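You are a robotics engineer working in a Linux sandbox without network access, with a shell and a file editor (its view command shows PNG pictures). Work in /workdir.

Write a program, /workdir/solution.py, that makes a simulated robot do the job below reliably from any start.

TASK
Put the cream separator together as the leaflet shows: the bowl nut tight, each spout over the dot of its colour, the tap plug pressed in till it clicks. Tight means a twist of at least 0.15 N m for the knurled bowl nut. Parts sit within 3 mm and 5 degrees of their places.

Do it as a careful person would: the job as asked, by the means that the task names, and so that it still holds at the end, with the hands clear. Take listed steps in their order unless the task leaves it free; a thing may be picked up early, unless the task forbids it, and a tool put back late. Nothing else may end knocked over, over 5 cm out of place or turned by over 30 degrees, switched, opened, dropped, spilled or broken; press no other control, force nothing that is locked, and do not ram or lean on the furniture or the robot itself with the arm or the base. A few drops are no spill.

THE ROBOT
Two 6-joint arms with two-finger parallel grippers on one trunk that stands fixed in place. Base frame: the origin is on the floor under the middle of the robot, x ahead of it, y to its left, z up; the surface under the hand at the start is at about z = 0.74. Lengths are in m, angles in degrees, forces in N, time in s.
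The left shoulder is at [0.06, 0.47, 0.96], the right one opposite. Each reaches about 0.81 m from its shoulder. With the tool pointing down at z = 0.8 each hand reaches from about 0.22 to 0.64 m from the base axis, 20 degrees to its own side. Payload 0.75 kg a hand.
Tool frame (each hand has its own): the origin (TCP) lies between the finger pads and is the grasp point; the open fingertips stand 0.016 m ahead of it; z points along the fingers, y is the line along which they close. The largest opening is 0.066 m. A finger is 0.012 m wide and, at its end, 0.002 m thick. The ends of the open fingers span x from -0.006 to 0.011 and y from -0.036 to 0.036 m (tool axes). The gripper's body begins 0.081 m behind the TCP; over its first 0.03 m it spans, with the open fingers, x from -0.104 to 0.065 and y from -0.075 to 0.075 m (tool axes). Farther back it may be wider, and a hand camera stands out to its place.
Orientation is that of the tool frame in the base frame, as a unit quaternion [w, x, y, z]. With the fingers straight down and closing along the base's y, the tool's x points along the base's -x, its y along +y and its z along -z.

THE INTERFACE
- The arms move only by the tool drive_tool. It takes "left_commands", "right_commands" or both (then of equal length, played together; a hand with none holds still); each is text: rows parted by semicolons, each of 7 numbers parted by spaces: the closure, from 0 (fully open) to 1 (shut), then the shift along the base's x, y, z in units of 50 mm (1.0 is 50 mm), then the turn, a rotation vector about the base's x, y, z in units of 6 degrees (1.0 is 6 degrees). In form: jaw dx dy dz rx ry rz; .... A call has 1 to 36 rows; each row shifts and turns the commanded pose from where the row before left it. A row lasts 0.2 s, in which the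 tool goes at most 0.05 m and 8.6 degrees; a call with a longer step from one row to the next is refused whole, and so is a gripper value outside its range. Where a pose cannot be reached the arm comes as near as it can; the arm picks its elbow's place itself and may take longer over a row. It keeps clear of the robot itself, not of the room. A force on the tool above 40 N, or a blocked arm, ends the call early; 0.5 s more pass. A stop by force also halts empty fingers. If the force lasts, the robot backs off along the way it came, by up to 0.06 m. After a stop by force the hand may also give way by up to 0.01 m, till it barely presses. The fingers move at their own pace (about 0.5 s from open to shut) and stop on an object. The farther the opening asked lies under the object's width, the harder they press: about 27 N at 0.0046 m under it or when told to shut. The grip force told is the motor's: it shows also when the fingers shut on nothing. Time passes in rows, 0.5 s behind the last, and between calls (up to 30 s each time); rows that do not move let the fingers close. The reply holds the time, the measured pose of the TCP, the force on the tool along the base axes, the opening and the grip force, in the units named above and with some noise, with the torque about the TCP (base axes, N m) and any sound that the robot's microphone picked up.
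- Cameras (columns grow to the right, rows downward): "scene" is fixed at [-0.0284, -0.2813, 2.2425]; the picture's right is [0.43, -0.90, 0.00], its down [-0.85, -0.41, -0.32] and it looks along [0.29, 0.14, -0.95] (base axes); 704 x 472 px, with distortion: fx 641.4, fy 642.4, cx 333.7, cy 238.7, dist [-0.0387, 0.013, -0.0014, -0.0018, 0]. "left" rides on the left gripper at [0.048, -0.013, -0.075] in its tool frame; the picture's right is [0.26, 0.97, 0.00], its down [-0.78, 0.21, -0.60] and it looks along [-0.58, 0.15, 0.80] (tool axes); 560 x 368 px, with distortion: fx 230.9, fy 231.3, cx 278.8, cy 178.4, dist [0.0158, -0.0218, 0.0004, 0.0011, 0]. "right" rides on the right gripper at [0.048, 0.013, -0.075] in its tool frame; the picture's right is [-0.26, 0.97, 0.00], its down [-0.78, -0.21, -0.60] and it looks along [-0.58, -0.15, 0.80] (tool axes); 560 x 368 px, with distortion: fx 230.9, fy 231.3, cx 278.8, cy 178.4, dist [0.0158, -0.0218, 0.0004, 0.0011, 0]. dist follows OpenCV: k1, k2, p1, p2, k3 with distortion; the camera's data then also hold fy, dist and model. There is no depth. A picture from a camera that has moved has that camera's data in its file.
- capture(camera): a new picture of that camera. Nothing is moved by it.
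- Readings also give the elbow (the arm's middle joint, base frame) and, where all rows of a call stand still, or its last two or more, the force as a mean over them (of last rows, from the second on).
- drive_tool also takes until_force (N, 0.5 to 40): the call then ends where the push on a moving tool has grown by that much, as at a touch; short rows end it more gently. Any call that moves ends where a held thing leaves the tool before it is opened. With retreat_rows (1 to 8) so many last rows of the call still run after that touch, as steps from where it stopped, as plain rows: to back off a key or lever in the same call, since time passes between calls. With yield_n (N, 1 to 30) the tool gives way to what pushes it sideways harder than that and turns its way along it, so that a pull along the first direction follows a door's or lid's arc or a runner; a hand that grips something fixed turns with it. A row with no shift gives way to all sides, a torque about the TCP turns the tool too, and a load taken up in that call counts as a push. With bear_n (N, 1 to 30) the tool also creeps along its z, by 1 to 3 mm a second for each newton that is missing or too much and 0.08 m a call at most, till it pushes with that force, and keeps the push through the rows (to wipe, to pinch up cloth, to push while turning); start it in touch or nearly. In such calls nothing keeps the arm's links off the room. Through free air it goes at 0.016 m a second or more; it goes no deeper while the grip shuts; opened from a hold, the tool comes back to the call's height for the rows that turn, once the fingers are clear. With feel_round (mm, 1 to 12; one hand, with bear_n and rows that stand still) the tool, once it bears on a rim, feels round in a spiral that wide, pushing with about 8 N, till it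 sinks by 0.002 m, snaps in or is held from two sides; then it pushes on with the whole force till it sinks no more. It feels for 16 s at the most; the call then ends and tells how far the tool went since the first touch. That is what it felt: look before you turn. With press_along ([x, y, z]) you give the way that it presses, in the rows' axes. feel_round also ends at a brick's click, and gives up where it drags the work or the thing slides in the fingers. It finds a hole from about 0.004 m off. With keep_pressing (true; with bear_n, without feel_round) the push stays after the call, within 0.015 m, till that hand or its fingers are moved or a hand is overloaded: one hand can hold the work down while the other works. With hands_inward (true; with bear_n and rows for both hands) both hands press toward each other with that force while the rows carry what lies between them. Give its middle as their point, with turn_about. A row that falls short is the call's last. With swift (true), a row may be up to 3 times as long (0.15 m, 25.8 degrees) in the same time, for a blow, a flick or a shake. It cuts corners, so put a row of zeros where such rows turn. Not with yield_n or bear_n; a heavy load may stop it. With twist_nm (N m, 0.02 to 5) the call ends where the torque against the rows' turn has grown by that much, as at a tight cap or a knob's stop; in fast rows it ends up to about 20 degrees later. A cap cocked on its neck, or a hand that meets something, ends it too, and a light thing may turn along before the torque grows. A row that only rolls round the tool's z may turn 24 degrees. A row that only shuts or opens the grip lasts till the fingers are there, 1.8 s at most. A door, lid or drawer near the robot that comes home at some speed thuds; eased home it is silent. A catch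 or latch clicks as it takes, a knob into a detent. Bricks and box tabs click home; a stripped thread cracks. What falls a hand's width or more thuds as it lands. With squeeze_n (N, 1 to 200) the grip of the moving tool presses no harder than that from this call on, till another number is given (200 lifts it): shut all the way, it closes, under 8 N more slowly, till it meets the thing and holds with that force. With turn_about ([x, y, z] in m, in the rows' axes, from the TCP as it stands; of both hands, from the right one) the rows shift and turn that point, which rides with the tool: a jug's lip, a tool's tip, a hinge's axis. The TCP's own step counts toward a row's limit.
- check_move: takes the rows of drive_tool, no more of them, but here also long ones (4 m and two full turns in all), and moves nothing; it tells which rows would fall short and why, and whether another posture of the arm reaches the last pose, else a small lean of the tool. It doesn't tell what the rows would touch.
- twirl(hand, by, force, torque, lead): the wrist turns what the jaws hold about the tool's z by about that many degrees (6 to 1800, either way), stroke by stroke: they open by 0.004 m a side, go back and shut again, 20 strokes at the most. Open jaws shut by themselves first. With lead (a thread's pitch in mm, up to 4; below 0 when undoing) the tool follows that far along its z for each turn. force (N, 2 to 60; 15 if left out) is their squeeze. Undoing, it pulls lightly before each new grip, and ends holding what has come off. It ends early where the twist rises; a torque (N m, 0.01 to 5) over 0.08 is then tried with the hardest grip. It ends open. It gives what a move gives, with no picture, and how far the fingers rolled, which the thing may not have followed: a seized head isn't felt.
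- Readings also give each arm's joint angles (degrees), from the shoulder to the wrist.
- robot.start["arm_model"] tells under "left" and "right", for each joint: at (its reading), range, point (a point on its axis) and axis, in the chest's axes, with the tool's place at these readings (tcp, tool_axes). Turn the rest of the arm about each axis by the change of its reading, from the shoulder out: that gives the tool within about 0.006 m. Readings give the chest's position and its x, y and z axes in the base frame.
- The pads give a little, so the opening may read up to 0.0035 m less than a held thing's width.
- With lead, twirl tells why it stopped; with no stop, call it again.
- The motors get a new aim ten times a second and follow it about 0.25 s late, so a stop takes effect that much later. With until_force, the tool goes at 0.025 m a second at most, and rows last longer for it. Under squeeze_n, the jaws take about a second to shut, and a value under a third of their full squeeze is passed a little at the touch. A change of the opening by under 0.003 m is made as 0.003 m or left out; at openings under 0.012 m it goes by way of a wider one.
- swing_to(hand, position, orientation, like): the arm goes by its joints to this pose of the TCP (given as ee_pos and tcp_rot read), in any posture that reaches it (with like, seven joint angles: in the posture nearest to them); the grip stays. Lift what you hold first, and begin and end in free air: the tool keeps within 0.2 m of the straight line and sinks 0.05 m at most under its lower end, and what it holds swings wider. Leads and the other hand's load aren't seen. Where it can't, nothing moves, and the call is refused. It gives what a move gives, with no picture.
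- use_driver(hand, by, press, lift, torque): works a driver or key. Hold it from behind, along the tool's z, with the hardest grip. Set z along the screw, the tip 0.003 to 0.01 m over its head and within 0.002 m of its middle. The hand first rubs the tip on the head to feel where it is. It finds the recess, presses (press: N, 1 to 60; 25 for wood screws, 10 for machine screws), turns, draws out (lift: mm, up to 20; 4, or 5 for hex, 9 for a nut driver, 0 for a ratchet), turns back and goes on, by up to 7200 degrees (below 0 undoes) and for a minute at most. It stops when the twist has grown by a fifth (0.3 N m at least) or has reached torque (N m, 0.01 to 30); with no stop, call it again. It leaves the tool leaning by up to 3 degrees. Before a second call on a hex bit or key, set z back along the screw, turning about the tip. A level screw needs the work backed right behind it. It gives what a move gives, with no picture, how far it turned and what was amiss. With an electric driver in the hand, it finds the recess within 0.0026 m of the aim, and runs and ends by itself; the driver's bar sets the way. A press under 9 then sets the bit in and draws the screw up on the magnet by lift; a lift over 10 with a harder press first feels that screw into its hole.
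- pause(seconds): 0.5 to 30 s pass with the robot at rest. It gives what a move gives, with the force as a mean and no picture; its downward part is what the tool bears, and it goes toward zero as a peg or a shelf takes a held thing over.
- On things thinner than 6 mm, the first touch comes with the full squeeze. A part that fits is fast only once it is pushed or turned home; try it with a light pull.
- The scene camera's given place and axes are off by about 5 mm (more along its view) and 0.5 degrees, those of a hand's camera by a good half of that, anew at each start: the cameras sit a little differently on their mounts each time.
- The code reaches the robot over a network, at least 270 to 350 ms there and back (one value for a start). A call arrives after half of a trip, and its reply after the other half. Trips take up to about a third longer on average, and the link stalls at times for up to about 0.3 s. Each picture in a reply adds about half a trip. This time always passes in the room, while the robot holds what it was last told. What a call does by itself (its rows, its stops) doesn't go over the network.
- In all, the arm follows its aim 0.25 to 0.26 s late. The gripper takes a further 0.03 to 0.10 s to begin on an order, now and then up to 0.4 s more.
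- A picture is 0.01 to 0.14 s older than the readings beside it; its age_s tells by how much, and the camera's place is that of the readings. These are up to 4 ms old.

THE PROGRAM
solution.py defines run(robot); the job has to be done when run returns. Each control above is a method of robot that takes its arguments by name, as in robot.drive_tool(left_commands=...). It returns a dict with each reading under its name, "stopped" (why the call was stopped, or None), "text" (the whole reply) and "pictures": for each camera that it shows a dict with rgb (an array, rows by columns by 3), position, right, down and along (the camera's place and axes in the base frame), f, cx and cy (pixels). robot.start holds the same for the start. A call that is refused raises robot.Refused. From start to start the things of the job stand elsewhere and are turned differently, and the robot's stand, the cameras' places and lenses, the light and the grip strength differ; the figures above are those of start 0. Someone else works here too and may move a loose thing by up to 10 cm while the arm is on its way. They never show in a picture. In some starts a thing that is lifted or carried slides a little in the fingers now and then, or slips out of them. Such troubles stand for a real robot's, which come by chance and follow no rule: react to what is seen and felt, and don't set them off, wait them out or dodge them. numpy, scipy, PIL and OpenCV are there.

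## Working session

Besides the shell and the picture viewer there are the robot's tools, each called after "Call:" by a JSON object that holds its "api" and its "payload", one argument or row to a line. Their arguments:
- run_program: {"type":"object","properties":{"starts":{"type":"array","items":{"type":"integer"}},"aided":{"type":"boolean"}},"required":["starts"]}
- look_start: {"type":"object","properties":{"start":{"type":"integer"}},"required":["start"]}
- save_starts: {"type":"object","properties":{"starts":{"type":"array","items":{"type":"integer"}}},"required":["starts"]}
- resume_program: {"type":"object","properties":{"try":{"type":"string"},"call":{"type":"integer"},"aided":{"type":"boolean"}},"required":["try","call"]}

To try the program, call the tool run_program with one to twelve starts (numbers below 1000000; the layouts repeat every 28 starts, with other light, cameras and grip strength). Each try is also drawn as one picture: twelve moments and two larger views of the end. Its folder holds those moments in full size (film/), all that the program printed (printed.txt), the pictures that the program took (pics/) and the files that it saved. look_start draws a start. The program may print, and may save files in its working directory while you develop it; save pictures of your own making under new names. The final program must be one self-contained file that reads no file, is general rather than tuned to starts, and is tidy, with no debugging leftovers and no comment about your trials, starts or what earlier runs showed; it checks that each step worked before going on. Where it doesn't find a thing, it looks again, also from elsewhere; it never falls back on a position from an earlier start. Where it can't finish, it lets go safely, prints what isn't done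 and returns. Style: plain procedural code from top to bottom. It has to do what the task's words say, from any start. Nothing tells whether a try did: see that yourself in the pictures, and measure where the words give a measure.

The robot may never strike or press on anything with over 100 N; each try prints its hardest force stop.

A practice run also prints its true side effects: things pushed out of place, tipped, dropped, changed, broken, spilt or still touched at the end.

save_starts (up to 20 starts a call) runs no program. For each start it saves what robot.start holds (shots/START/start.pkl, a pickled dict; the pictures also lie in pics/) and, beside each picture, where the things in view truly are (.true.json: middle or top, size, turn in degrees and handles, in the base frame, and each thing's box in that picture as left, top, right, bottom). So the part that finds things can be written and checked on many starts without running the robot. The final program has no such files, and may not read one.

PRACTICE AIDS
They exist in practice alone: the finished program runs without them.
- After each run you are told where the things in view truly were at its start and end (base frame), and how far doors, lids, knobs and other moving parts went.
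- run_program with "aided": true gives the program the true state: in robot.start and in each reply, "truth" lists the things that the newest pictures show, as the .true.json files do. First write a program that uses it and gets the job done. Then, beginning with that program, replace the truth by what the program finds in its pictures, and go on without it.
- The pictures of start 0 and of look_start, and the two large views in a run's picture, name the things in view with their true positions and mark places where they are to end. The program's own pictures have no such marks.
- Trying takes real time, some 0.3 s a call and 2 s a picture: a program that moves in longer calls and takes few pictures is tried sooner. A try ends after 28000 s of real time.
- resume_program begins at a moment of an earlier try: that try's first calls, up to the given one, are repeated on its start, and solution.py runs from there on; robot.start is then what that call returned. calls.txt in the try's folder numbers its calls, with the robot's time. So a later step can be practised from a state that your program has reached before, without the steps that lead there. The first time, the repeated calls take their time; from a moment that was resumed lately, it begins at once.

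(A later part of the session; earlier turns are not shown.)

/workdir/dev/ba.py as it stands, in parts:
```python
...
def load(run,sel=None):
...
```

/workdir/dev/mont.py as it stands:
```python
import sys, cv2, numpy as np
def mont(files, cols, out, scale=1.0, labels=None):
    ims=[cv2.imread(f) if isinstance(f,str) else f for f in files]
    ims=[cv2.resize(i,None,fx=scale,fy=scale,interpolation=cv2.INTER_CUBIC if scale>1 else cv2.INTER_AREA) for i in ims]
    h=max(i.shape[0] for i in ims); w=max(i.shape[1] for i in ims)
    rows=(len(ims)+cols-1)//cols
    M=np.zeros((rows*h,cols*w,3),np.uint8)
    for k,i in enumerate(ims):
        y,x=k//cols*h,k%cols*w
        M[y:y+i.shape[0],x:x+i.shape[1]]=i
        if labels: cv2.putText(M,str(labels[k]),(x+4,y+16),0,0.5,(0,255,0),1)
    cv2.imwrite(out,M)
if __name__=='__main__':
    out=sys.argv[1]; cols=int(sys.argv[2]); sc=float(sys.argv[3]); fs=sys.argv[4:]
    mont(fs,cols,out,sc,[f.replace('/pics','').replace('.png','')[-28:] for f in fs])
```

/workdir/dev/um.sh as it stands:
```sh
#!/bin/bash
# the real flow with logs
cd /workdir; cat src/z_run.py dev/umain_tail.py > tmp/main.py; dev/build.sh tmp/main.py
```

```bash
cd /workdir; cat src/k_handle.py
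```

```text
# ---------------------------------------------------------------- taking and setting down


def adopt(name, parent):
    believe(name, invert(pose_of(parent)) @ pose_of(name), np.zeros(6), parent)


def is_holding(hand, grip):
    return 0.3 * grip.width < ARMS[hand]['width'] / MM < grip.width + 3


def sight(hand, name):
    """Measures how the part lies in the hand, and what shows of the machine behind it."""
    thing, view = THINGS[name], photograph(hand)
    pad = pad_point(thing['grip'])
    before = thing['T']  #dbg
    demand(is_holding(hand, thing['grip']), 'it has slipped out')
    loosen(name, np.r_[np.full(3, 0.7 * MM), np.full(3, 1 * DEG)], pad)
    fit = fit_pose(view, name)
    if fit is not None and fit['quality'] > 0.9 * thing['clarity'] and fit['surprise'] < 20:
        fit = accept(view, name, fit, 0.45)
    else:
        fit = hunt(view, name, pad, 0.45, 3, 8 if name == 'plug' else 4)
    demand(fit, 'it does not show in the hand')
    thing['clarity'] = fit['quality']
    fits = []  #dbg
    for other in tower():
        track(view, other)
        fits.append(last_quality())  #dbg
    note('sight', name, fit['quality'], 'moved', difference(thing['T'], before) / np.repeat([MM, DEG], 3), fits, 'w', ARMS[hand]['width'] / MM)  #dbg


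def missing():
    return [name for name in SEATS if name in THINGS and THINGS[name]['lost']]


def contrast_of_ends(view, seen):
    """How much paler the plug's tip shows than its head, from -2 to 2."""
    tone = tint_map(view, 'pale') - tint_map(view, 'black')
    tones = pixel_values(tone, project(view, carry(seen, np.outer(np.arange(80), UP) * MM)))
    return tones[2:16].mean() - tones[66:].mean()


def track_lying_plug(view):
    """Measures the plug as it rests on the table or the plate; it may have rolled or lie the other way round."""
    head, axis, trials = carry(pose_of('plug'), 60 * MM * UP), pose_of('plug')[:3, 2], []
    centres = [(head - 19 * MM * about_z(swing) @ axis, swing) for swing in np.arange(-24, 25, 6) * DEG]
    for centre, swing in centres + [(footprint('plug')[0], np.pi)]:
        T = lying_plug(centre, np.arctan2(axis[1], axis[0]) + swing)
        for _ in range(2):
            believe('plug', T, loose_spread('plug', 4))
            fit = fit_pose(view, 'plug')
            if fit:
                step = STATE['P'] @ predict(view, 'plug')[1].T @ fit['pull']
                T = nudged(T, step[THINGS['plug']['slot']])
                T = lying_plug(carry(T, 41 * MM * UP), np.arctan2(T[1, 2], T[0, 2]))
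        trials.append((fit['quality'] + 0.12 * contrast_of_ends(view, fit['T']) - 0.02 * abs(swing) if fit else 0, T))
    note('plug ways', [round(float(t[0]), 2) for t in trials])  #dbg
    believe('plug', max(trials, key=lambda trial: trial[0])[1], loose_spread('plug', 3))
    return track(view, 'plug', 0.36)


def look_at(hand, name):
    """Measures a part that is about to be gripped, or finds it gone."""
    view = photograph(hand)
    track_neighbours(view, name)
    loosen(name, loose_spread(THINGS[name]['kind'], 2))
    before = pose_of(name)
    fit = track_lying_plug(view) if name == 'plug' and not mounted(name) else track(view, name)
    note('take look', name, fit and fit['quality'], difference(pose_of(name), before) / np.repeat([MM, DEG], 3))  #dbg
    THINGS[name]['lost'] = not fit
    demand(not missing(), 'a part is no longer where it was')
    demand(pose_of(name)[:3, 2] @ before[:3, 2] > 0.8, 'it lies another way')


def best_slide(hand, level, rise):
    """How far to lift the hand above a level and to slide it from there, so that it has the freest way up."""
    balls, parts, best = moving_balls(hand), np.linspace(0, 1, 6)[:, None], (-np.inf, None, None)
    slides = [np.zeros(3)] + [size * way[:3, 0] for size in (0.02, 0.04, 0.06) for way in TURNS[::2]]
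    for lift, slide in itertools.product((14 * MM, 7 * MM), slides):
        T = shifted(tool_pose(hand), (level + lift - tool_pose(hand)[2, 3]) * UP)
        poses = [shifted(T, shift) for shift in np.r_[parts * slide, slide + parts[1:] * (rise - lift) * UP]]
        if all(within_limits(readings_for(hand, pose)) for pose in poses):
            merit = np.minimum(gaps(poses, balls), np.repeat([4 * MM, 7 * MM], [6, 5])).sum() - 0.15 * np.linalg.norm(slide)
            best = max(best, (merit, slide, T), key=lambda choice: choice[0])
    return best[1:]


def draw_out(hand, rise):
    """Lifts the plug a little and moves it sideways, till nothing overhangs it or the hand."""
    level = tool_pose(hand)[2, 3]
    for _ in range(3):
        slide, T = best_slide(hand, level, rise)
        if not np.any(slide):
            break
        note('draw out', slide / MM, (T[2, 3] - level) / MM)  #dbg
        glide(hand, T, 0.006)
        settle(hand, T, FINGERTIP, 4 * MM, 2 * MM)
        glide(hand, shifted(T, slide), 0.006)
        settle(hand, shifted(T, slide), FINGERTIP, 3 * MM, 3 * MM)
        THINGS['plug']['origin'] = lying_plug(footprint('plug')[0], np.arctan2(*pose_of('plug')[1::-1, 2]))


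def take(name, plan):
    """Looks at a part from near by, grips it and lifts it."""
    hand, grip, thing = plan['hand'], plan['grip'], THINGS[name]
    pad, T = pad_point(grip), pose_of(name) @ plan['pick']
    loose = not mounted(name)
    rise = 0.05 if loose else (SEATS[name].clear - SEATS[name].home) * MM
    ARMS[hand]['jaw'] = 1 - grip.opening * MM / OPENING
    make_way(hand, [backed(T, 0.055), T, shifted(T, rise * UP)])
    travel(hand, backed(T, 0.055))
    look_at(hand, name)
    glide(hand, backed(pose_of(name) @ plan['pick'], 0.025))
    look_at(hand, name)
    T = pose_of(name) @ plan['pick']
    demand(gaps([T], hand_balls(grip.opening * MM), [name])[0] > -3.5 * MM, 'there is no room for the fingers')
    STATE['missed'].append(T)
    settle(hand, backed(T, 0.025), pad, 2.5 * MM, 4 * MM)
    glide(hand, T, 0.008)
    settle(hand, T, pad, 1.3 * MM, 1.3 * MM)
    amiss = carry(T, pad) - carry(tool_pose(hand), pad)  #dbg
    if name == 'plug':
        set_jaw(hand, 0, 6)
        note('soft close', ARMS[hand]['width'] / MM, ARMS[hand]['squeeze'])  #dbg
        demand(ARMS[hand]['width'] < (grip.width + 9) * MM, 'the fingers are held up')
    set_jaw(hand, 0)
    note('closed', amiss / MM, 'after', (carry(T, pad) - carry(tool_pose(hand), pad)) / MM, 'width', ARMS[hand]['width'] / MM, ARMS[hand]['squeeze'])  #dbg
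    thing.update(grip=grip, clarity=np.inf, origin=pose_of(name) if loose else thing['origin'])
    adopt(name, hand)
    demand(is_holding(hand, grip), 'the grip missed it')
    STATE['missed'].pop()
    gripped = carry(plan['pick'], pad)
    place = carry(thing['T'], gripped) * [1, 0, 1]
    if name == 'plug' and ARMS[hand]['width'] < (grip.width + 0.5) * MM:
        axis = thing['T'][:3, 2]
        square = axis * ([0, 1, 0] if grip.endwise else [1, 0, 1])
        swing = np.cross(axis, square / np.linalg.norm(square))
        thing['T'][:3, :3] = turn(swing / np.sinc(np.arcsin(np.linalg.norm(swing)) / np.pi)) @ thing['T'][:3, :3]
    thing['T'][:3, 3] = place - thing['T'][:3, :3] @ gripped
    if name in DOTS:
        loosen_turn(name, 4 * DEG, pad)
        loosen_turn(name, 3 * DEG, thing['T'][:3, 3])
    if name == 'plug' and loose:
        draw_out(hand, rise)
    glide(hand, shifted(tool_pose(hand), rise * UP), 0.01)


def tool_for(name, goal, place):
    """The tool's pose that brings the held part to a goal, about as planned."""
    in_hand = THINGS[name]['T']
    M = place[:3, :3] @ in_hand[:3, :3]
    yaw = 0 if name in DOTS else np.arctan2(M[1, 0] - M[0, 1], M[0, 0] + M[1, 1])
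    return goal @ frame(R=about_z(yaw)) @ invert(in_hand)


def sink(hand, T):
    """Goes down slowly to a pose, making up for any sideways error first."""
    level = shifted(T, (tool_pose(hand)[2, 3] - T[2, 3]) * UP)
    move(hand, line(hand, level)[-1:] + line(hand, T, 0.004, level), free=False)


def way_off(name, T, parent):
    """Where the hand goes when it has let go at a pose: back along its fingers, or from a rim up till it is clear."""
    rise = max(45, (SEATS[name].clear - SEATS[name].release) * (parent == 'stand')) * MM
    return shifted(T, rise * UP) if THINGS[name]['grip'].radius else backed(T, 0.05)


def let_go(name, parent):
    hand = THINGS[name]['parent']
    adopt(name, parent)
    set_jaw(hand, THINGS[name]['grip'].release * MM)
    glide(hand, way_off(name, tool_pose(hand), parent), 0.01)


def put(name, plan):
    """Brings the held part over the machine and lowers it.

    Where it meets an edge, it goes up, is aimed afresh and is pushed a little harder.
    """
    hand, grip, seat = plan['hand'], plan['grip'], SEATS[name]
    watcher = other_hand(hand)
    over = lambda height: tool_for(name, seat_of(name, height), plan['place'])
    sight(hand, name)
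    demand(carry(invert(THINGS[name]['T']), pad_point(grip))[2] < (grip.height + 5.5) * MM, 'it has slid too far to be carried')
    make_way(hand, [over(seat.clear + 6)])
    travel(hand, over(seat.clear + 6))
    sight(hand, name)
    busy = [over(height) for height in np.linspace(seat.release, seat.clear, 5)] + [way_off(name, over(seat.release), 'stand')]
    face_seat(watcher, name, busy)
    watch(watcher, name)
    if seat.clear - seat.entry > 25:
        glide(hand, over(seat.clear))
    if name in DOTS:
        glide(hand, over(seat.entry + 12))
        seek_pipe([watcher], name)
        face_seat(watcher, name, busy)
    spare = 0
    for attempt in range(10):
        firmer = min(attempt, 4)
        first = max(seat.entry - 4 - firmer, seat.release)
        glide(hand, over(seat.entry + 4), 0.008)
        if name == 'plug' and not attempt:
            set_jaw(hand, 0, 4)
            note('soft', ARMS[hand]['width'] / MM, ARMS[hand]['squeeze'])  #dbg
        if attempt % 3 == 0 or name == 'plug':
            sight(hand, name)
        watch(watcher, name)
        for height in np.linspace(first, seat.release, int(np.ceil((first - seat.release) / 12)) + 1):
            sink(hand, over(height + spare))
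            note('down to', height - seat.home, difference(pose_of(name), seat_of(name))[:3] / MM, STATE['reply'][hand + '_contact_force'])  #dbg
            if misfit(name)[1] + seat.home > height + 2.5 + firmer / 2:
                break
        demand(is_holding(hand, grip), 'it has slipped out')
        if name == 'plug':
            sight(hand, name)
        loosen(name, np.r_[np.full(3, 0.4 * MM), np.full(3, 0.7 * DEG)], pad_point(grip))
        watch(watcher, name)
        off, above, tilt, turned = misfit(name)
        if name == 'ring' and above + seat.home < seat.release - 1.5:
            spare += 0.9  # The inner finger would open against the base.
        elif above + seat.home < seat.release + 2.5 and off < seat.slack and tilt < 3 and abs(turned) < 2 + attempt:
            return
    raise RuntimeError('it does not go in')


def lay_down(name, goal, T):
    """Lowers the hand to a pose and leaves its part there, at a goal on the table."""
    hand = THINGS[name]['parent']
    sink(hand, T)
    relax(hand)
    let_go(name, None)
    believe(name, goal, loose_spread(THINGS[name]['kind'], 3))


def set_down(name, goal, place):
    """Carries the held part to a goal on the table."""
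    hand = THINGS[name]['parent']
    over = lambda height: tool_for(name, shifted(goal, height * UP), place)
    make_way(hand, [over(0.05), over(0)])
    travel(hand, over(0.05))
    track_neighbours(photograph(hand))
    glide(hand, over(8 * MM))
    lay_down(name, goal, over(0))


def put_back(name):
    """Takes the held part up and to its place on the table or, if there is no room or no way there, to an empty one."""
    thing = THINGS[name]
    hand, off = thing['parent'], pose_of(name)[:3, 3] - seat_of(name, SEATS[name].clear + 6)[:3, 3]
    if np.hypot(*off[:2]) < 0.03 and off[2] < 0:
        glide(hand, shifted(tool_pose(hand), -off[2] * UP), 0.008)
    places = [way @ invert(thing['T']) for way in (TURNS[:1] if name in DOTS else TURNS)]
    goals = [thing['origin']] + resting_places(name) + [thing['origin']]
    for number, goal in enumerate(goals, 1):
        costs = visit_costs(hand, [name], [goal @ place for place in places], 0.05, thing['grip'].release * MM)
        over = shifted(goal @ places[costs.argmin()], 0.05 * UP)
        if (costs.min() < np.inf or number == len(goals)) and readings_for(hand, over) is not None:
            make_way(hand, [over])
            if arch(hand, readings_for(hand, over), 300)[1] < 20 * MM:
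                note('put back', name, number, costs.min())  #dbg
                return set_down(name, goal, places[costs.argmin()])
    raise RuntimeError('there is no place to set down the ' + name)


def foreseen(name, plan, *arguments):
    """Makes a plan for a part as things will stand when all that goes before it is home."""
    earlier = list(SEATS)[:list(SEATS).index(name)]
    waiting = {other: THINGS[other]['T'] for other in earlier if known(other) and not mounted(other)}
    for other in waiting:
        THINGS[other]['T'] = seat_of(other)
    holds = plan(name, *arguments)
    for other, T in waiting.items():
        THINGS[other]['T'] = T
    return holds


def homing(name):
    """The holds that can bring a part home. The plug takes no makeshift there."""
    seat, kind = SEATS[name], THINGS[name]['kind']
    able = [hold for hold in all_holds(kind) if kind != 'plug' or hold['grip'] is GRIPS[kind][0]]
    return placing(name, able, seat_of(name, seat.release), (seat.clear - seat.release) * MM)


def free_spots(name):
    """Empty places on the table, first those that both hands reach best."""
    spots = table_grid(0.02).reshape(-1, 3)
    spots = spots[(spots[:, 0] > 0.245) & (np.abs(spots - pose_of('stand')[:3, 3]) < [0.22, 0.4, 1]).all(1)]
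    radius = 0.055 if name == 'plug' else 0.125 if name in DOTS else footprint(name)[1] + 0.015
    angles = np.arange(16) * np.pi / 8
    probes = np.concatenate([np.c_[r * np.cos(angles), r * np.sin(angles), np.full(16, z), np.zeros(16)]
                             for r in (0.1 * radius, 0.55 * radius, radius) for z in (0.006, 0.03, 0.06)])
    spots = spots[gaps([frame(spot) for spot in spots], probes, [name]) > 5.5 * MM]
    chosen = []
    for spot in sorted(spots, key=lambda spot: max(np.linalg.norm(spot - shoulder(hand)) for hand in SIDE)):
        if all(np.linalg.norm(spot - other) > 0.055 for other in chosen):
            chosen.append(spot)
    return chosen


def resting_places(name):
    """Poses in which a part could be left on the table, or on the rack where it came from."""
    goals = [THINGS[name]['origin']] if THINGS[name]['kind'] in RACK_LEVEL and 'origin' in THINGS[name] else []
    for spot, yaw in itertools.product(free_spots(name), np.arange(6) * np.pi / 3 if name == 'plug' or name in DOTS else [0]):
        goals.append(lying_plug(spot, yaw) if name == 'plug' else frame(spot, about_z(yaw)))
    return goals


def plan_relay(name, homeward, limit):
    """A move to a place on the table from which a part goes home more easily, if there is one."""
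    picks, best = picking(name, all_holds(THINGS[name]['kind']), pose_of(name)), None
    for goal in resting_places(name) if picks else ():
        onward = foreseen(name, picking, homeward, goal, limit - picks[0]['cost'] / 2 - 0.5)
        moves = onward and placing(name, picks, goal, 0.05, 2 * (limit - onward[0]['cost']))
        if moves:
            best, limit = dict(moves[0], goal=goal), onward[0]['cost'] + moves[0]['cost'] / 2
            best['onward'] = onward[0]['cost'], onward[0]['hand'][0], onward[0]['tilt']  #dbg
    return best


def move_aside(name, plan):
    take(name, plan)
    THINGS[name]['origin'] = plan['goal']
    sight(plan['hand'], name)
    put_back(name)


def bring_within_reach(name):
    """Moves a part to another place on the table if it is hard to bring home from where it lies."""
    homeward = foreseen(name, homing)
    direct = min((hold['cost'] for hold in foreseen(name, picking, homeward, pose_of(name))), default=np.inf)
    if name == 'plug':
        way_up = [shifted(pose_of(name), height * UP) for height in (0.02, 0.035, 0.05)]
        direct += 3 * (gaps(way_up, thing_balls(name, frame()), [name]).min() < 5 * MM)
    plan = homeward and direct > homeward[0]['cost'] + 3 and plan_relay(name, homeward, direct - 1)
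    if plan:
        note('relay', name, plan['hand'], plan['tilt'], GRIPS[THINGS[name]['kind']].index(plan['grip']), plan['cost'], plan['onward'], plan['goal'][:3, 3] / MM)  #dbg
        move_aside(name, plan)
```

```bash
cd /workdir; python - <<'P'
import pickle
n = pickle.load(open('runs/034_start55/notes.pkl','rb'))
print(type(n), len(n), n[0])
for e in n:
    t = str(e)
    if any(k in t for k in ('relay','put back','TROUBLE','plan ','sight float')): print(t[:220])
P
cat src/h_plan.py; sed -n 1,75p src/j_watch.py; cat dev/dry.py; ls tmp/*.pkl; ls shots | tr '\n' ' '
```

```text
<class 'list'> 405 ('note', 26, 'leaflet 0.76 [193.6 397.    0. ]', 1798685927.1284385, 44.5)
('note', 26, "relay plug right 90 0 1.92 (np.float64(0.8836327228334561), 'r', 50) [ 329.6 -364.6  746.3]", 1798686099.7704282, 44.5)
('note', 37, 'put back plug 1 1.11', 1798686142.22827, 96.2)
('note', 38, 'TROUBLE lay_out_plug () stopped in row 6 (right hand): the held thing left the tool; the commanded pose is now the measured one ', 1798686147.3615358, 101.6)
('note', 50, "relay plug right 82 4 3.10 (np.float64(1.0072092653670404), 'r', 50) [ 309.1 -400.   746.3]", 1798686200.9923425, 133.7)
('note', 52, 'TROUBLE lay_out_plug () a part is no longer where it was ', 1798686215.0697532, 154.9)
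('note', 76, "relay plug right -76 4 2.68 (np.float64(1.007377035551316), 'r', 50) [ 309.1 -400.   746.3]", 1798686331.800305, 239.1)
('note', 78, 'TROUBLE lay_out_plug () a part is no longer where it was ', 1798686346.9975746, 261.6)
('note', 93, 'plan blue spout right 20 0.42', 1798686409.0225155, 306.3)
('note', 120, 'plan yellow spout right 15 0.93', 1798686505.444736, 385.3)
('note', 180, 'plan chamber right 20 0.42', 1798686626.5757742, 474.5)
('note', 200, "relay float left 50 1 6.82 (np.float64(1.7057809489922044), 'r', 0) [ 270. -220.  740.]", 1798686685.0070555, 515.6)
('note', 209, 'sight float 0.77 moved [ 0.6  0.  -1.9  0.6  1.1  0.4] [0.71, None, None, 0.95] w 12.60', 1798686713.187794, 549.2)
('note', 209, 'put back float 4 0.77', 1798686713.7187822, 549.2)
('note', 216, "TROUBLE fit_part ('float',) no hand can bring it home ", 1798686730.8615754, 566.0)
('note', 223, "relay float left 50 1 6.50 (np.float64(1.708150874703327), 'r', 0) [ 270. -220.  740.]", 1798686753.6557584, 581.5)
('note', 234, 'sight float 0.86 moved [ 0.2 -0.1 -0.6  2.   0.4  1.7] [0.59, None, None, None] w 12.60', 1798686781.1457632, 616.0)
('note', 234, 'put back float 4 0.72', 1798686781.6189039, 616.0)
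('note', 241, "TROUBLE fit_part ('float',) no hand can bring it home ", 1798686797.0678318, 631.0)
('note', 248, "relay float left 50 1 6.50 (np.float64(1.7014526734282676), 'r', 0) [ 270. -220.  740.]", 1798686820.3305192, 646.3)
('note', 257, 'sight float 0.87 moved [ 0.  -0.2 -0.8 -1.2  0.3 -1.4] [0.56, None, None, None] w 12.60', 1798686846.8019688, 677.9)
('note', 257, 'put back float 4 0.79', 1798686847.2670774, 677.9)
('note', 264, "TROUBLE fit_part ('float',) no hand can bring it home ", 1798686861.7397525, 692.5)
('note', 271, "relay float left 50 1 6.50 (np.float64(1.705634687452878), 'r', 0) [ 270. -220.  740.]", 1798686884.7345788, 707.9)
('note', 280, 'sight float 0.81 moved [-0.1 -0.2 -0.7  2.1 -0.1  1.4] [0.56, None, None, None] w 12.60', 1798686910.5131757, 740.3)
('note', 280, 'put back float 4 0.69', 1798686910.9472158, 740.3)
('note', 287, "TROUBLE fit_part ('float',) no hand can bring it home ", 1798686925.376555, 754.6)
('note', 294, "relay float left 50 1 6.50 (np.float64(1.7075723251335602), 'r', 0) [ 270. -220.  740.]", 1798686949.9027753, 769.8)
('note', 303, 'sight float 0.81 moved [-0.2 -0.1 -0.6 -1.8  0.5 -1.2] [0.56, None, None, None] w 12.60', 1798686976.4199693, 802.0)
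('note', 303, 'put back float 4 0.77', 1798686976.8983953, 802.0)
('note', 310, "TROUBLE fit_part ('float',) no hand can bring it home ", 1798686993.0578153, 817.2)
('note', 317, "relay float left 50 1 6.50 (np.float64(1.7072408897937708), 'r', 0) [ 270. -220.  740.]", 1798687017.7630746, 832.5)
('note', 326, 'sight float 0.86 moved [ 0.2 -0.1 -0.7  2.   0.2  1.6] [0.58, None, None, None] w 12.60', 1798687044.4901004, 865.1)
('note', 326, 'put back float 4 0.70', 1798687044.931787, 865.1)
('note', 333, "TROUBLE fit_part ('float',) no hand can bring it home ", 1798687057.8618782, 879.6)
('note', 340, "relay float left 50 1 6.51 (np.float64(1.7031028478298973), 'r', 0) [ 270. -220.  740.]", 1798687080.427532, 894.9)
('note', 349, 'sight float 0.83 moved [ 0.1 -0.1 -0.6 -0.4  0.2 -0.3] [0.57, None, None, None] w 12.60', 1798687104.6783125, 927.2)
('note', 350, 'put back float 1 4.52', 1798687112.215835, 933.6)
('note', 358, 'plan float right 0 1.70', 1798687136.0032296, 956.2)
('note', 368, 'sight float 0.90 moved [ 0.4  0.  -0.4  0.9 -2.3 -1.3] [0.65, None, None, None] w 12.60', 1798687162.5292304, 984.1)
('note', 370, 'sight float 0.84 moved [ 0.2 -0.1 -0.   0.2  0.7  0.1] [None, None, None, 0.78] w 12.60', 1798687173.2340047, 993.5)
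('note', 375, 'sight float 0.89 moved [ 0.1 -0.  -0.2  0.3  1.  -0.1] [None, None, None, 0.75] w 12.60', 1798687186.1147914, 1004.7)
('note', 381, 'plan tank right 25 0.42', 1798687202.076315, 1013.8)
('note', 419, 'plan plug right 60 1.30', 1798687277.7420678, 1075.2)
('note', 421, "TROUBLE fit_part ('plug',) a part is no longer where it was ", 1798687284.962137, 1083.7)
('note', 447, "TROUBLE fit_part ('plug',) the plug is nowhere to be seen ", 1798687371.189374, 1166.1)
('note', 467, "relay plug right -80 3 4.64 (np.float64(0.8546559763713955), 'r', 50) [ 249.6 -264.6  746.3]", 1798687455.926405, 1227.0)
('note', 469, "TROUBLE fit_part ('plug',) a part is no longer where it was ", 1798687479.1071322, 1262.1)
('note', 485, "relay plug right 76 4 4.86 (np.float64(0.9214252998618211), 'r', 50) [ 229.1 -300.   746.3]", 1798687547.4052923, 1304.3)
('note', 487, "TROUBLE fit_part ('plug',) a part is no longer where it was ", 1798687570.1191583, 1337.6)
('note', 529, "TROUBLE fit_part ('plug',) the tank is nowhere to be seen ", 1798687675.7223225, 1446.2)
('note', 542, "TROUBLE fit_part ('plug',) a part is no longer where it was ", 1798687707.8615494, 1475.5)
('note', 555, "TROUBLE fit_part ('plug',) a part is no longer where it was ", 1798687738.072343, 1504.0)
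('note', 568, "TROUBLE fit_part ('plug',) a part is no longer where it was ", 1798687770.68493, 1533.6)
# ---------------------------------------------------------------- choosing grips

# Where a part is held (radius, height) and how far along the pads; the opening to come with, to hold and to let go, in mm;
# how far the fingers may lean from the part's axis, in degrees; and whether they pinch it by its end faces.
# A part's later grips are makeshifts.
Grip = collections.namedtuple('Grip', 'radius height along opening width release tilts endwise',
                              defaults=[range(0, 66, 5), False])
DISC_GRIPS = [Grip(0, 1.5, 10, 66, 59, 66), Grip(0, 1.5, 14.5, 66, 59, 66, range(0, 26, 5))]
GRIPS = {
    'base': [Grip(0, 52, 4, 46, 15.6, 30)],
    'ring': [Grip(32.4, height, 11.5, 17, 5.3, 12.8) for height in (6.5, 9)],
    'disc': DISC_GRIPS,
    'top disc': DISC_GRIPS,
    'hood': [Grip(0, 62, 10, 58, 32.4, 46)],
    'nut': [Grip(0, 8, 11, 52, 28.4, 42)],
    'blue spout': [Grip(48.9, 54, 11, 26, 6.2, 28)],
    'yellow spout': [Grip(48.9, 41, -2.5, 26, 6.2, 28)],
    'chamber': [Grip(48.9, 45, -2.5, 26, 6.2, 28)],
    'float': [Grip(0, 21, 10, 34, 13.8, 26, tilts) for tilts in (range(0, 41, 5), (45, 50, 55))],
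    'tank': [Grip(78.1, 77, -4.5, 24, 3.8, 26)],
    'plug': [Grip(0, 73, 9, 40, 23.4, 37, range(30, 151, 10)), Grip(0, 43, 12, 36, 10.1, 24, range(20, 151, 10)),
             Grip(0, 16, 13, 36, 15.2, 27, range(20, 151, 10)), Grip(0, 73, 12.5, 35, 23.4, 35, range(20, 151, 10)),
             Grip(0, 73, 19.5, 36, 18.3, 30, (76, 82, 88), True)],
}
PAD_X = 3.3 * MM
TURNS = [frame(R=about_z(angle)) for angle in np.arange(0, 360, 15) * DEG]


def pad_point(grip):
    return np.array([PAD_X, 0, grip.along * MM])


def grip_pose(grip, tilt, side=1):
    """The tool's pose in a part's frame."""
    R = leaning(0, tilt * DEG) @ about_z(grip.endwise * np.pi / 2)
    return frame(np.array([0, side * grip.radius, grip.height]) * MM - R @ pad_point(grip), R)


def backed(T, distance):
    return shifted(T, -distance * T[:3, 2])


def posture_cost(q):
    if not within_limits(q):
        return np.inf
    stretch = (0.29 / np.sin((q[2] - ELBOW_BEND) / 2)) ** 2
    q = q / DEG
    return stretch + (max(35 - q[4], 0) / 20) ** 2 + (q[3] / 130) ** 4 + (q[5] / 150) ** 4 + (q[4] / 125) ** 8


def visit_costs(hand, skip, poses, rise, width):
    """How awkward it is to come to each pose along the fingers and to go up from it."""
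    costs, stops, forearms = np.zeros(len(poses)), [], []
    for index, T in enumerate(poses):
        joints = []
        for stop in (T, backed(T, 0.05), shifted(T, rise * UP)):
            if costs[index] < np.inf:
                joints.append(readings_for(hand, stop) if T[2, 2] < 0.2 else None)
                costs[index] = max(costs[index], posture_cost(joints[-1]))
        if costs[index] < np.inf:
            stops += [T, backed(T, 0.02), backed(T, 0.05), shifted(T, rise / 2 * UP), shifted(T, rise * UP)]
            forearms.append(forearm_pose(hand, joints[0]))
    if stops:
        room = gaps(stops, hand_balls(width), skip).reshape(len(forearms), -1).min(1)
        room = np.minimum(room, gaps(forearms, FOREARM_BALLS, skip) - 10 * MM)
        costs[costs < np.inf] += np.where(room > -2 * MM, 2 * np.exp(-np.maximum(room, -0.01) / (4 * MM)), np.inf)
    return costs


def all_holds(kind):
    """Every way of holding a part, each with the tool's poses all round the part's axis."""
    holds = []
    for (rank, grip), hand in itertools.product(enumerate(GRIPS[kind]), SIDE):
        for tilt, sign, side in itertools.product(grip.tilts, (1, -1), (1, -1) if grip.radius else (1,)):
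            extra = 0.5 * rank if kind == 'plug' else 1.5 * rank + ((sign * tilt - 25) / 35) ** 2
            holds.append({'hand': hand, 'grip': grip, 'poses': [way @ grip_pose(grip, sign * tilt, side) for way in TURNS],
                          'costs': np.full(len(TURNS), extra), 'cost': extra})
            holds[-1]['tilt'] = sign * tilt  #dbg
    return holds


def with_costs(name, hold, role, poses, costs):
    """Adds a visit to a hold. A round part can be picked and placed from different sides, a spout cannot."""
    if name not in DOTS:
        return dict(hold, cost=hold['cost'] + costs.min(), **{role: poses[costs.argmin()]})
    costs = hold['costs'] + costs
    return dict(hold, costs=costs, cost=costs.min(), pick=poses[costs.argmin()], place=poses[costs.argmin()])


def picking(name, holds, start, limit=np.inf):
    """Those holds that can take a part from a pose, the best first. Grips that have missed are shunned.

    The plug may be gripped askew, unless it is bound for the tap.
    """
    able = []
    for hold in (hold for hold in holds if hold['cost'] < limit):
        grip, slender = hold['grip'], name == 'plug' and hold['grip'].height < 60
        skews = [0, -20, 20, -40, 40, -55, 55] if slender else [0, -15, 15]
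        skews = np.array(skews if name == 'plug' and 'place' not in hold else [0])
        swings = [frame(grip.height * MM * UP, turn(skew * DEG * start[2, :3])) @ frame(-grip.height * MM * UP) for skew in skews]
        poses = np.array([swing @ T for swing in swings for T in hold['poses']])
        rise = 0.005 if name == 'plug' else 0.05
        costs = visit_costs(hold['hand'], [] if slender else [name], start @ poses, rise, grip.opening * MM)
        costs += np.repeat(skews / (35 if slender else 18), len(TURNS)) ** 2
        for T in STATE['missed']:
            costs += 2 * np.exp(-4 * np.square((start @ poses - T) * [1, 1, 1, 30]).sum((1, 2)))
        if name == 'plug' and costs.min() < np.inf:
            closing = np.r_[hand_balls(grip.width * MM), hand_balls((grip.width + grip.opening) / 2 * MM)]
            room = gaps(start @ poses, closing, [name])
            costs += np.where(room > -2 * MM, 0.5 * np.exp(-np.maximum(room, -0.01) / (2 * MM)), np.inf)
        able.append(with_costs(name, hold, 'pick', poses, costs))
    return sorted((hold for hold in able if hold['cost'] < limit), key=lambda hold: hold['cost'])


def placing(name, holds, goal, rise, limit=np.inf):
    """Those holds that can bring a part down to a goal from so high, the best first."""
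    able = [with_costs(name, hold, 'place', hold['poses'],
                       visit_costs(hold['hand'], [name], [goal @ T for T in hold['poses']], rise, hold['grip'].release * MM))
            for hold in holds if hold['cost'] < limit]
    return sorted((hold for hold in able if hold['cost'] < limit), key=lambda hold: hold['cost'])


# ---------------------------------------------------------------- watching the machine

# What a part goes onto; how high over the table its foot is when it is home, when it clears the machine,
# when it begins to fit and when it is let go; and how far off centre it may then be. All in mm.
Seat = collections.namedtuple('Seat', 'onto home clear entry release slack')
SEATS = {'base': Seat('stand', 88, 126, 112, 90.5, 2.5), 'ring': Seat('base', 92.8, 187, 99, 98, 1.2),
         **{name: Seat('base', 98 + 4 * index, 187, 151, 110 + 4 * index, 3) for index, name in enumerate(DISCS)},
         'top disc': Seat('base', 122, 187, 151, 130, 3), 'hood': Seat('base', 97.8, 187, 128, 100.5, 2.5),
         'nut': Seat('base', 173, 189, 177, 176.2, 1.1), 'blue spout': Seat('stand', 89, 190, 97, 93.5, 2.5),
         'yellow spout': Seat('blue spout', 139, 190, 147, 148.5, 1.1), 'chamber': Seat('yellow spout', 173, 194, 181, 182, 1.1),
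         'float': Seat('chamber', 184, 230, 190, 187, 1.8), 'tank': Seat('chamber', 211, 234, 219, 220.5, 1.1),
         'plug': Seat('tank', 223, 305, 237, 229, 2.5)}
CUPS = ['blue spout', 'yellow spout', 'chamber', 'tank']


def seat_of(name, height=None):
    """A part's pose when it is home, or straight above that. The cups have play and are kept toward the spindle."""
    stand, seat = pose_of('stand'), SEATS[name]
    below = pose_of(seat.onto)[:3, 3]
    rise = (seat.home if height is None else height) - (SEATS[seat.onto].home if seat.onto in SEATS else 0)
    inward = np.clip(stand[:2, 3] - below[:2], -0.4 * MM, 0.4 * MM) * (name in CUPS)
    yaw = np.arctan2(DOTS[name][1], DOTS[name][0]) if name in DOTS else 0
    return frame(below + np.r_[inward, rise * MM], stand[:3, :3] @ about_z(yaw))


def misfit(name, height=None):
    """How far a part is from home: sideways and upward in mm, tilted and turned in degrees."""
    T = invert(seat_of(name, height)) @ pose_of(name)
    turned = np.arctan2(T[1, 0], T[0, 0]) if name in DOTS else 0
    return np.array([np.hypot(*T[:2, 3]) / MM, T[2, 3] / MM, np.arccos(min(T[2, 2], 1)) / DEG, turned / DEG])


def mounted(name):
    return known(name) and THINGS[name]['parent'] == 'stand'


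def tower():
    """The stand and those parts on it that may still show."""
    parts = [name for name in SEATS if mounted(name)]
    cups = [name for name in parts if SEATS[name].onto not in ('stand', 'base') or name in DOTS]
    return ['stand'] + (cups if len(cups) > 1 else [name for name in parts if name == 'base' or name in parts[-2:]])


def shown_edges(view, name, T):
    """The edge points of a thing at the pose T that a view would show, in the thing's own frame."""
    seen = invert(camera_pose(view)) @ T
    points = visible_edges(view, THINGS[name]['kind'], seen, 8.0)[0]
    return points[uncovered(view, name, carry(seen, points))]


def pipe_merit(view, name, T=None):
    points = shown_edges(view, name, pose_of(name) if T is None else T)
    return np.log((np.hypot(points[:, 0], points[:, 1]) > 0.08).sum() + 2) + 0.5 * np.log(len(points) + 5)


def seat_merit(view, name):
    """How much a view shows of a part's seat, of the machine below it and of the spouts' pipes."""
    below = sum(len(shown_edges(view, part, pose_of(part))) for part in tower() if part != name)
    pipes = sum(pipe_merit(view, spout) for spout in DOTS if mounted(spout))
    pipes += 2 * pipe_merit(view, name, seat_of(name, SEATS[name].entry)) if name in DOTS else 0
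    return np.log(len(shown_edges(view, name, seat_of(name))) + 5) + 0.6 * np.log(below + 20) + 0.2 * pipes


def take_post(hand, middle, size, merit, busy=()):
    """Sends a hand where its view of a place has most merit, clear of the other hand and its poses of work."""
    other = other_hand(hand)
    busy_joints = [ARMS[other]['q']] + [q for q in (readings_for(other, T) for T in busy) if q is not None]
    ahead = np.arctan2(*(middle - shoulder(hand))[1::-1])
    posts = [tool_pose(hand)] if ARMS[hand]['jaw'] == 0 else []
    stays, ARMS[hand]['jaw'], choices = len(posts), 0.0, []
    for distance, tilt, azimuth in itertools.product((0.17, 0.23), (42, 26, 10, 58), (0, -25, 25, -55, 55)):
        R = leaning(ahead + azimuth * DEG, tilt * DEG)
        posts.append(frame(middle - R @ carry(camera_mount(hand), (distance + size) * np.array([0, -0.24, 0.97])), R))
    for index, T in enumerate(posts):
        if index - stays in (15, 20) and len(choices) > 4:
# dry.py "n,n" [v] [cups] : the whole job with a perfect arm and stubbed vision
exec(open('/workdir/dev/lib.py').read())
import traceback; _grip()
OUT = []; NOW = {'step': '', 'width': 0.0, 'worst': {}}
VERB = 'v' in sys.argv
def reply():
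    STATE['reply'] = {'stopped': None, 'time': 0, **{h + k: np.zeros(3) for h in SIDE for k in ('_contact_force', '_wrist_torque')}}
    return dict(STATE['reply'])
def send(hand, aims, **o):
    CALLS[0] += 1
    a = ARMS[hand]; a['width'] = max(OPENING * (1 - a['jaw']), NOW['width'] if held_by(hand) or NOW.get('taking') == hand else 0); return reply()
def follow(hand, path, rest=1, free=True, **o):
    send(hand, []); a = ARMS[hand]
    skip = [NOW.get('name')] + (['hood', 'nut'] if 'tight' in NOW['step'] else [])
    room = min(gaps([tool_pose(hand, q) for q in path], hand_balls(a['width']), skip).min(), gaps([forearm_pose(hand, q) for q in path], FOREARM_BALLS).min())
    gap = arms_apart(hand, path, [ARMS[other_hand(hand)]['q']]).min()
    caller = [f.name for f in traceback.extract_stack() if f.name not in ('follow', 'move', 'glide', 'send')][-2:]
    if room < -1.5 * MM or gap < (0 if 'tight' in NOW['step'] else 8 * MM): OUT.append('%s: %s %s room %.0f apart %.0f' % (NOW['step'], hand[0], '>'.join(caller), room / MM, gap / MM))
    a['q'] = path[-1].copy(); a['aim'] = path[-1].copy(); return reply()
def photograph(hand): CALLS[0] += 1; return blank_view(hand, ARMS[hand]['q'], ARMS[hand]['width'])
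def fit_pose(view, name, edges=None, limit=60):
    T = predict(view, name)[0]
    if T[2, 3] < -0.1: return None
    p = visible_edges(view, THINGS[name]['kind'], T)[0]; free = uncovered(view, name, carry(T, p)); p = p[free]
    if len(p) < 12: return None
    return {'T': T, 'prior': T, 'quality': 0.8, 'surprise': 0, 'shown': free.mean(), 'count': len(p), 'outlying': np.ones((np.hypot(p[:, 0], p[:, 1]) > 0.065).sum())}
def absorb(*a): pass
def truth_of(*a): return ""
def hunt(view, name, *a): return track(view, name)
def track_neighbours(*a): pass
def view_machine(hand, skip=None): return dict(photograph(hand), fits=[])
def track_lying_plug(view): return track(view, 'plug')
def pipe_yaw(*a): return 0.0, 0.8
def record(*a): pass
def search(name, views=()): OUT.append(NOW['step'] + ': SEARCH ' + name); THINGS[name]['lost'] = False; return True
def note(*w):
    text = ' '.join(('%.1f' % x if isinstance(x, float) else str(np.round(x)) if isinstance(x, np.ndarray) else str(x)) for x in w)
    if VERB and w[0] in ('no post', 'watch', 'plan', 'relay', 'post', 'strokes', 'press with', 'take off', 'turn spout', 'draw out', 'push', 'put back'): print('   ', text[:150])
    if w[0] == 'no post' or w[0] == 'watch' and w[3] is None and not NOW['worst'].get((NOW['step'], 'w')): OUT.append(NOW['step'] + ': ' + text[:20]); NOW['worst'][NOW['step'], 'w'] = 1
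    if w[0] == 'plan' and w[4] > 7 or w[0] == 'press with' and w[2] > 7: OUT.append(text[:60])
    if w[0] == 'push': OUT.append(text[:30])
    if w[0] == 'relay': OUT.append('%s: relay %s %s%d %.1f>%.1f' % (NOW['step'][:5], w[1], w[2][0], w[4], w[5], w[6][0]))
def press(hand, q, point, force, shift):
    STATE['heard'] += 'snap' if 'press' in NOW['step'] and force > 6 else ''; return reply()
_take, _stroke, _seek = take, stroke_nut, seek_pipe
def take(name, plan):
    NOW.update(name=name, width=plan['grip'].width * MM, taking=plan['hand'])
    try: _take(name, plan)
    finally: NOW['taking'] = None
def stroke_nut(hand, grip, idle):
    THINGS['nut']['T'] = frame([0, 0, 0.164]); NOW.update(width=0.028, taking=hand); _stroke(hand, grip, idle); NOW['taking'] = None; return True
_pinch = pinch_neck
def pinch_neck(hand, hold): NOW.update(width=0.031, taking=hand); _pinch(hand, hold); NOW['taking'] = None
def seek_pipe(hands, name):
    ok = _seek(hands, name)
    if not ok: OUT.append(NOW['step'] + ': pipe unseen')
    return ok
def extra_turns():
    for name, angle in ('blue spout', 20), ('blue spout', -20), ('yellow spout', 15), ('yellow spout', -15):
        NOW.update(step='turn %s %d' % (name[0], angle), name=name)
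        THINGS[name]['T'] = invert(pose_of('stand')) @ seat_of(name) @ frame(R=about_z(angle * DEG))
        try: measure_spout(name); turn_spout(name, 0)
        except RuntimeError as e: OUT.append('%s: FAIL %s' % (NOW['step'], e))
        THINGS[name]['T'] = invert(pose_of('stand')) @ seat_of(name)
def extra_mend():
    for name in CUPS[:0:-1]: NOW['step'] = 'off ' + name; take_off(name)
def dry(n):
    restore(pickle.load(open('/workdir/tmp/snap_%d.pkl' % n, 'rb'))); STATE['heard'] = ''; OUT.clear(); CALLS[0] = 0; NOW['worst'] = {}; t = time.time()
    for a in ARMS.values(): a.update(borne=0, squeeze=0.0, jaw=0.0, width=OPENING, aim=a['q'].copy())
    for th in THINGS.values(): th.pop('origin', None)
    reply()
    if 'nut' in sys.argv:
        for name in list(SEATS)[2:9]: del SEATS[name]
    if 'cups' in sys.argv:
        for name in list(SEATS)[:11]:
            if name in ('base', 'hood', 'nut'): believe(name, invert(pose_of('stand')) @ seat_of(name), np.zeros(6), 'stand')
            else: del THINGS[name]
    todo = list(job_steps())[12 if 'cups' in sys.argv else 0:] + ([('turns', extra_turns, ()), ('mend', extra_mend, ())] if 'x' in sys.argv else [])
    for aim, step, names in todo[:5] if 'nut' in sys.argv else todo:
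        NOW.update(step=aim.replace('fit the ', '').replace(' the', '')[:12], name=names[0] if names else 'plug')
        if VERB: print(aim)
        try: step(*names)
        except RuntimeError as e:
            OUT.append('%s: FAIL %s in %s' % (NOW['step'], e, '>'.join(f.name for f in traceback.extract_tb(e.__traceback__)[1:-1])))
            pickle.dump(snapshot(), open('/workdir/tmp/fail_%d.pkl' % n, 'wb'))
            if not names: continue
            believe(names[0], invert(pose_of('stand')) @ seat_of(names[0]), np.zeros(6), 'stand')
            THINGS[names[0]].setdefault('origin', frame([0.3, -0.45, TABLE]))
            for h in SIDE: ARMS[h].update(q=readings_for(h, frame([0.36, 0.45 * SIDE[h], 1.03], leaning(0, 10 * DEG))), jaw=0.0)
    print(n, '(%d calls %.0fs)' % (CALLS[0], time.time() - t), ' | '.join(dict.fromkeys(OUT)), flush=True)
if __name__ == '__main__':
    for n in sys.argv[1].split(','): dry(int(n))
tmp/fail_10.pkl
tmp/fail_13.pkl
tmp/fail_2.pkl
tmp/fail_24.pkl
tmp/fail_26.pkl
tmp/fail_27.pkl
tmp/fail_4.pkl
tmp/fail_5.pkl
tmp/fail_8.pkl
tmp/fing.pkl
tmp/holds.pkl
tmp/log.pkl
tmp/snap_0.pkl
tmp/snap_1.pkl
tmp/snap_10.pkl
tmp/snap_11.pkl
tmp/snap_12.pkl
tmp/snap_13.pkl
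tmp/snap_14.pkl
tmp/snap_15.pkl
tmp/snap_16.pkl
tmp/snap_17.pkl
tmp/snap_18.pkl
tmp/snap_19.pkl
tmp/snap_2.pkl
tmp/snap_20.pkl
tmp/snap_21.pkl
tmp/snap_22.pkl
tmp/snap_23.pkl
tmp/snap_24.pkl
tmp/snap_25.pkl
tmp/snap_26.pkl
tmp/snap_27.pkl
tmp/snap_3.pkl
tmp/snap_4.pkl
tmp/snap_5.pkl
tmp/snap_6.pkl
tmp/snap_7.pkl
tmp/snap_8.pkl
tmp/snap_9.pkl
0 1 10 11 12 13 14 15 16 17 18 19 2 20 21 22 23 24 25 26 27 28 29 3 4 5 6 7 8 9 
```

```bash
cd /workdir; cat dev/lib.py | head -30; dev/um.sh; export OMP_NUM_THREADS=1; time python dev/dry.py 27 v cups 2>&1 | tail -30
```

```text
import sys, glob, json, types
sys.path.insert(0, '/workdir/dev')
from mont import mont
for _f in sorted(glob.glob('/workdir/src/*.py')):
    exec(compile(open(_f).read(), _f, 'exec'))
    if 'a_geo' in _f: exec(open('/workdir/dev/dbg.py').read())
def restore(snap):
    a, t, s = copy.deepcopy(snap); ARMS.clear(); ARMS.update(a); THINGS.clear(); THINGS.update(t); STATE.update(s); STATE['P'] = STATE['P'].astype(float); STATE.setdefault('missed', [])
def draw(view, fits, scale=2, gamma=0.7, text=None):
    im = cv2.resize((255 * (view['rgb'][..., ::-1] / 255.) ** gamma).astype(np.uint8), None, fx=scale, fy=scale, interpolation=cv2.INTER_CUBIC)
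    for f in fits:
        if f:
            for u, g in zip(*f['drawn']): cv2.circle(im, tuple(int(x) for x in np.rint((u + .5) * scale - .5)), 1, (0, 255, 0) if g > 0.4 else (255, 0, 255), -1)
    im = cv2.rotate(im, cv2.ROTATE_180)
    if text: cv2.putText(im, text, (6, 24), 0, 0.7, (0, 255, 255), 2)
    return im
KIND = {'bowl base': 'base', 'sealing ring': 'ring', 'cone disc': 'disc', 'brass top disc': 'top disc', 'bowl hood': 'hood', 'skim milk spout': 'blue spout', 'cream spout': 'yellow spout', 'float chamber': 'chamber', 'milk float': 'float', 'milk tank': 'tank', 'knurled bowl nut': 'nut', 'tap plug': 'plug', 'tap stand': 'holder'}
def load_log(run): return pickle.load(open((glob.glob('/workdir/runs/' + run.rstrip('*')) or glob.glob(f'/workdir/runs/{run}'))[0] + '/log.pkl', 'rb'))
def survey_views(L, n=12):
    P = [e for e in L if e[0] == 'picture'][:n]; restore(P[0][3]); V = []
    for e in P:
        for h in SIDE: ARMS[h]['q'] = e[3][0][h]['q']; ARMS[h]['width'] = e[3][0][h]['width']
        V.append(make_view(e[1], e[2]))
    return V
def overlay(view, names=None, scale=2, text=None, gamma=0.7):
    fits = []
    for name in names or THINGS:
        if THINGS[name]['lost']: continue
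        T = predict(view, name)[0]
        if T[2, 3] < -0.1 or np.linalg.norm(T[:3, 3]) > 0.6: continue
    plan chamber right 20 0.4
    post left 38 9
    watch l chamber None [] [ 0. 27.  0.  0.] [ 0. 27.  0.  0.]
    watch l chamber None [] [ 0. 12.  0.  0.] [ 0. 12.  0.  0.]
    watch l chamber None [] [0. 9. 0. 0.] [0. 9. 0. 0.]
fit the float
    relay float left 20 0 0.8 (np.float64(1.139875777370869), 'r', 15) [430.   0. 740.]
    put back float 1 0.4
    plan float right 15 1.1
    post left 2 5
    watch l float None [] [ 0. 52.  0.  0.] [ 0. 52.  0.  0.]
    watch l float None [] [ 0. 10.  0.  0.] [ 0. 10.  0.  0.]
    watch l float None [] [0. 3. 0. 0.] [0. 3. 0. 0.]
fit the tank
    plan tank right 25 0.4
    watch l tank None [] [ 0. 29.  0.  0.] [ 0. 29.  0.  0.]
    watch l tank None [] [ 0. 12.  0.  0.] [ 0. 12.  0.  0.]
    watch l tank None [] [ 0. 10.  0.  0.] [ 0. 10.  0.  0.]
fit the plug
    plan plug right 50 0.9
    post left 1 6
    watch l plug None [] [ 0. 88.  0.  0.] [ 0. 88.  0.  0.]
    watch l plug None [] [ 0. 18.  0.  0.] [ 0. 18.  0.  0.]
    watch l plug None [] [0. 6. 0. 0.] [0. 6. 0. 0.]
press in the plug
    press with right 0.6 20.0
centre the cups and check the spouts
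    post left 2 7
    post right 2 9
27 (182 calls 52s) bring: relay plug r1 2.3>0.9 | blue spout: watch l blue spout N | yellow spout: watch l yellow spout | yellow spout: pipe unseen | chamber: watch l chamber None | float: relay float l0 0.8>1.1 | float: watch l float None [ | tank: watch l tank None [] | plug: watch l plug None []
real	0m52.307s
user	0m51.765s
sys	0m0.363s
```

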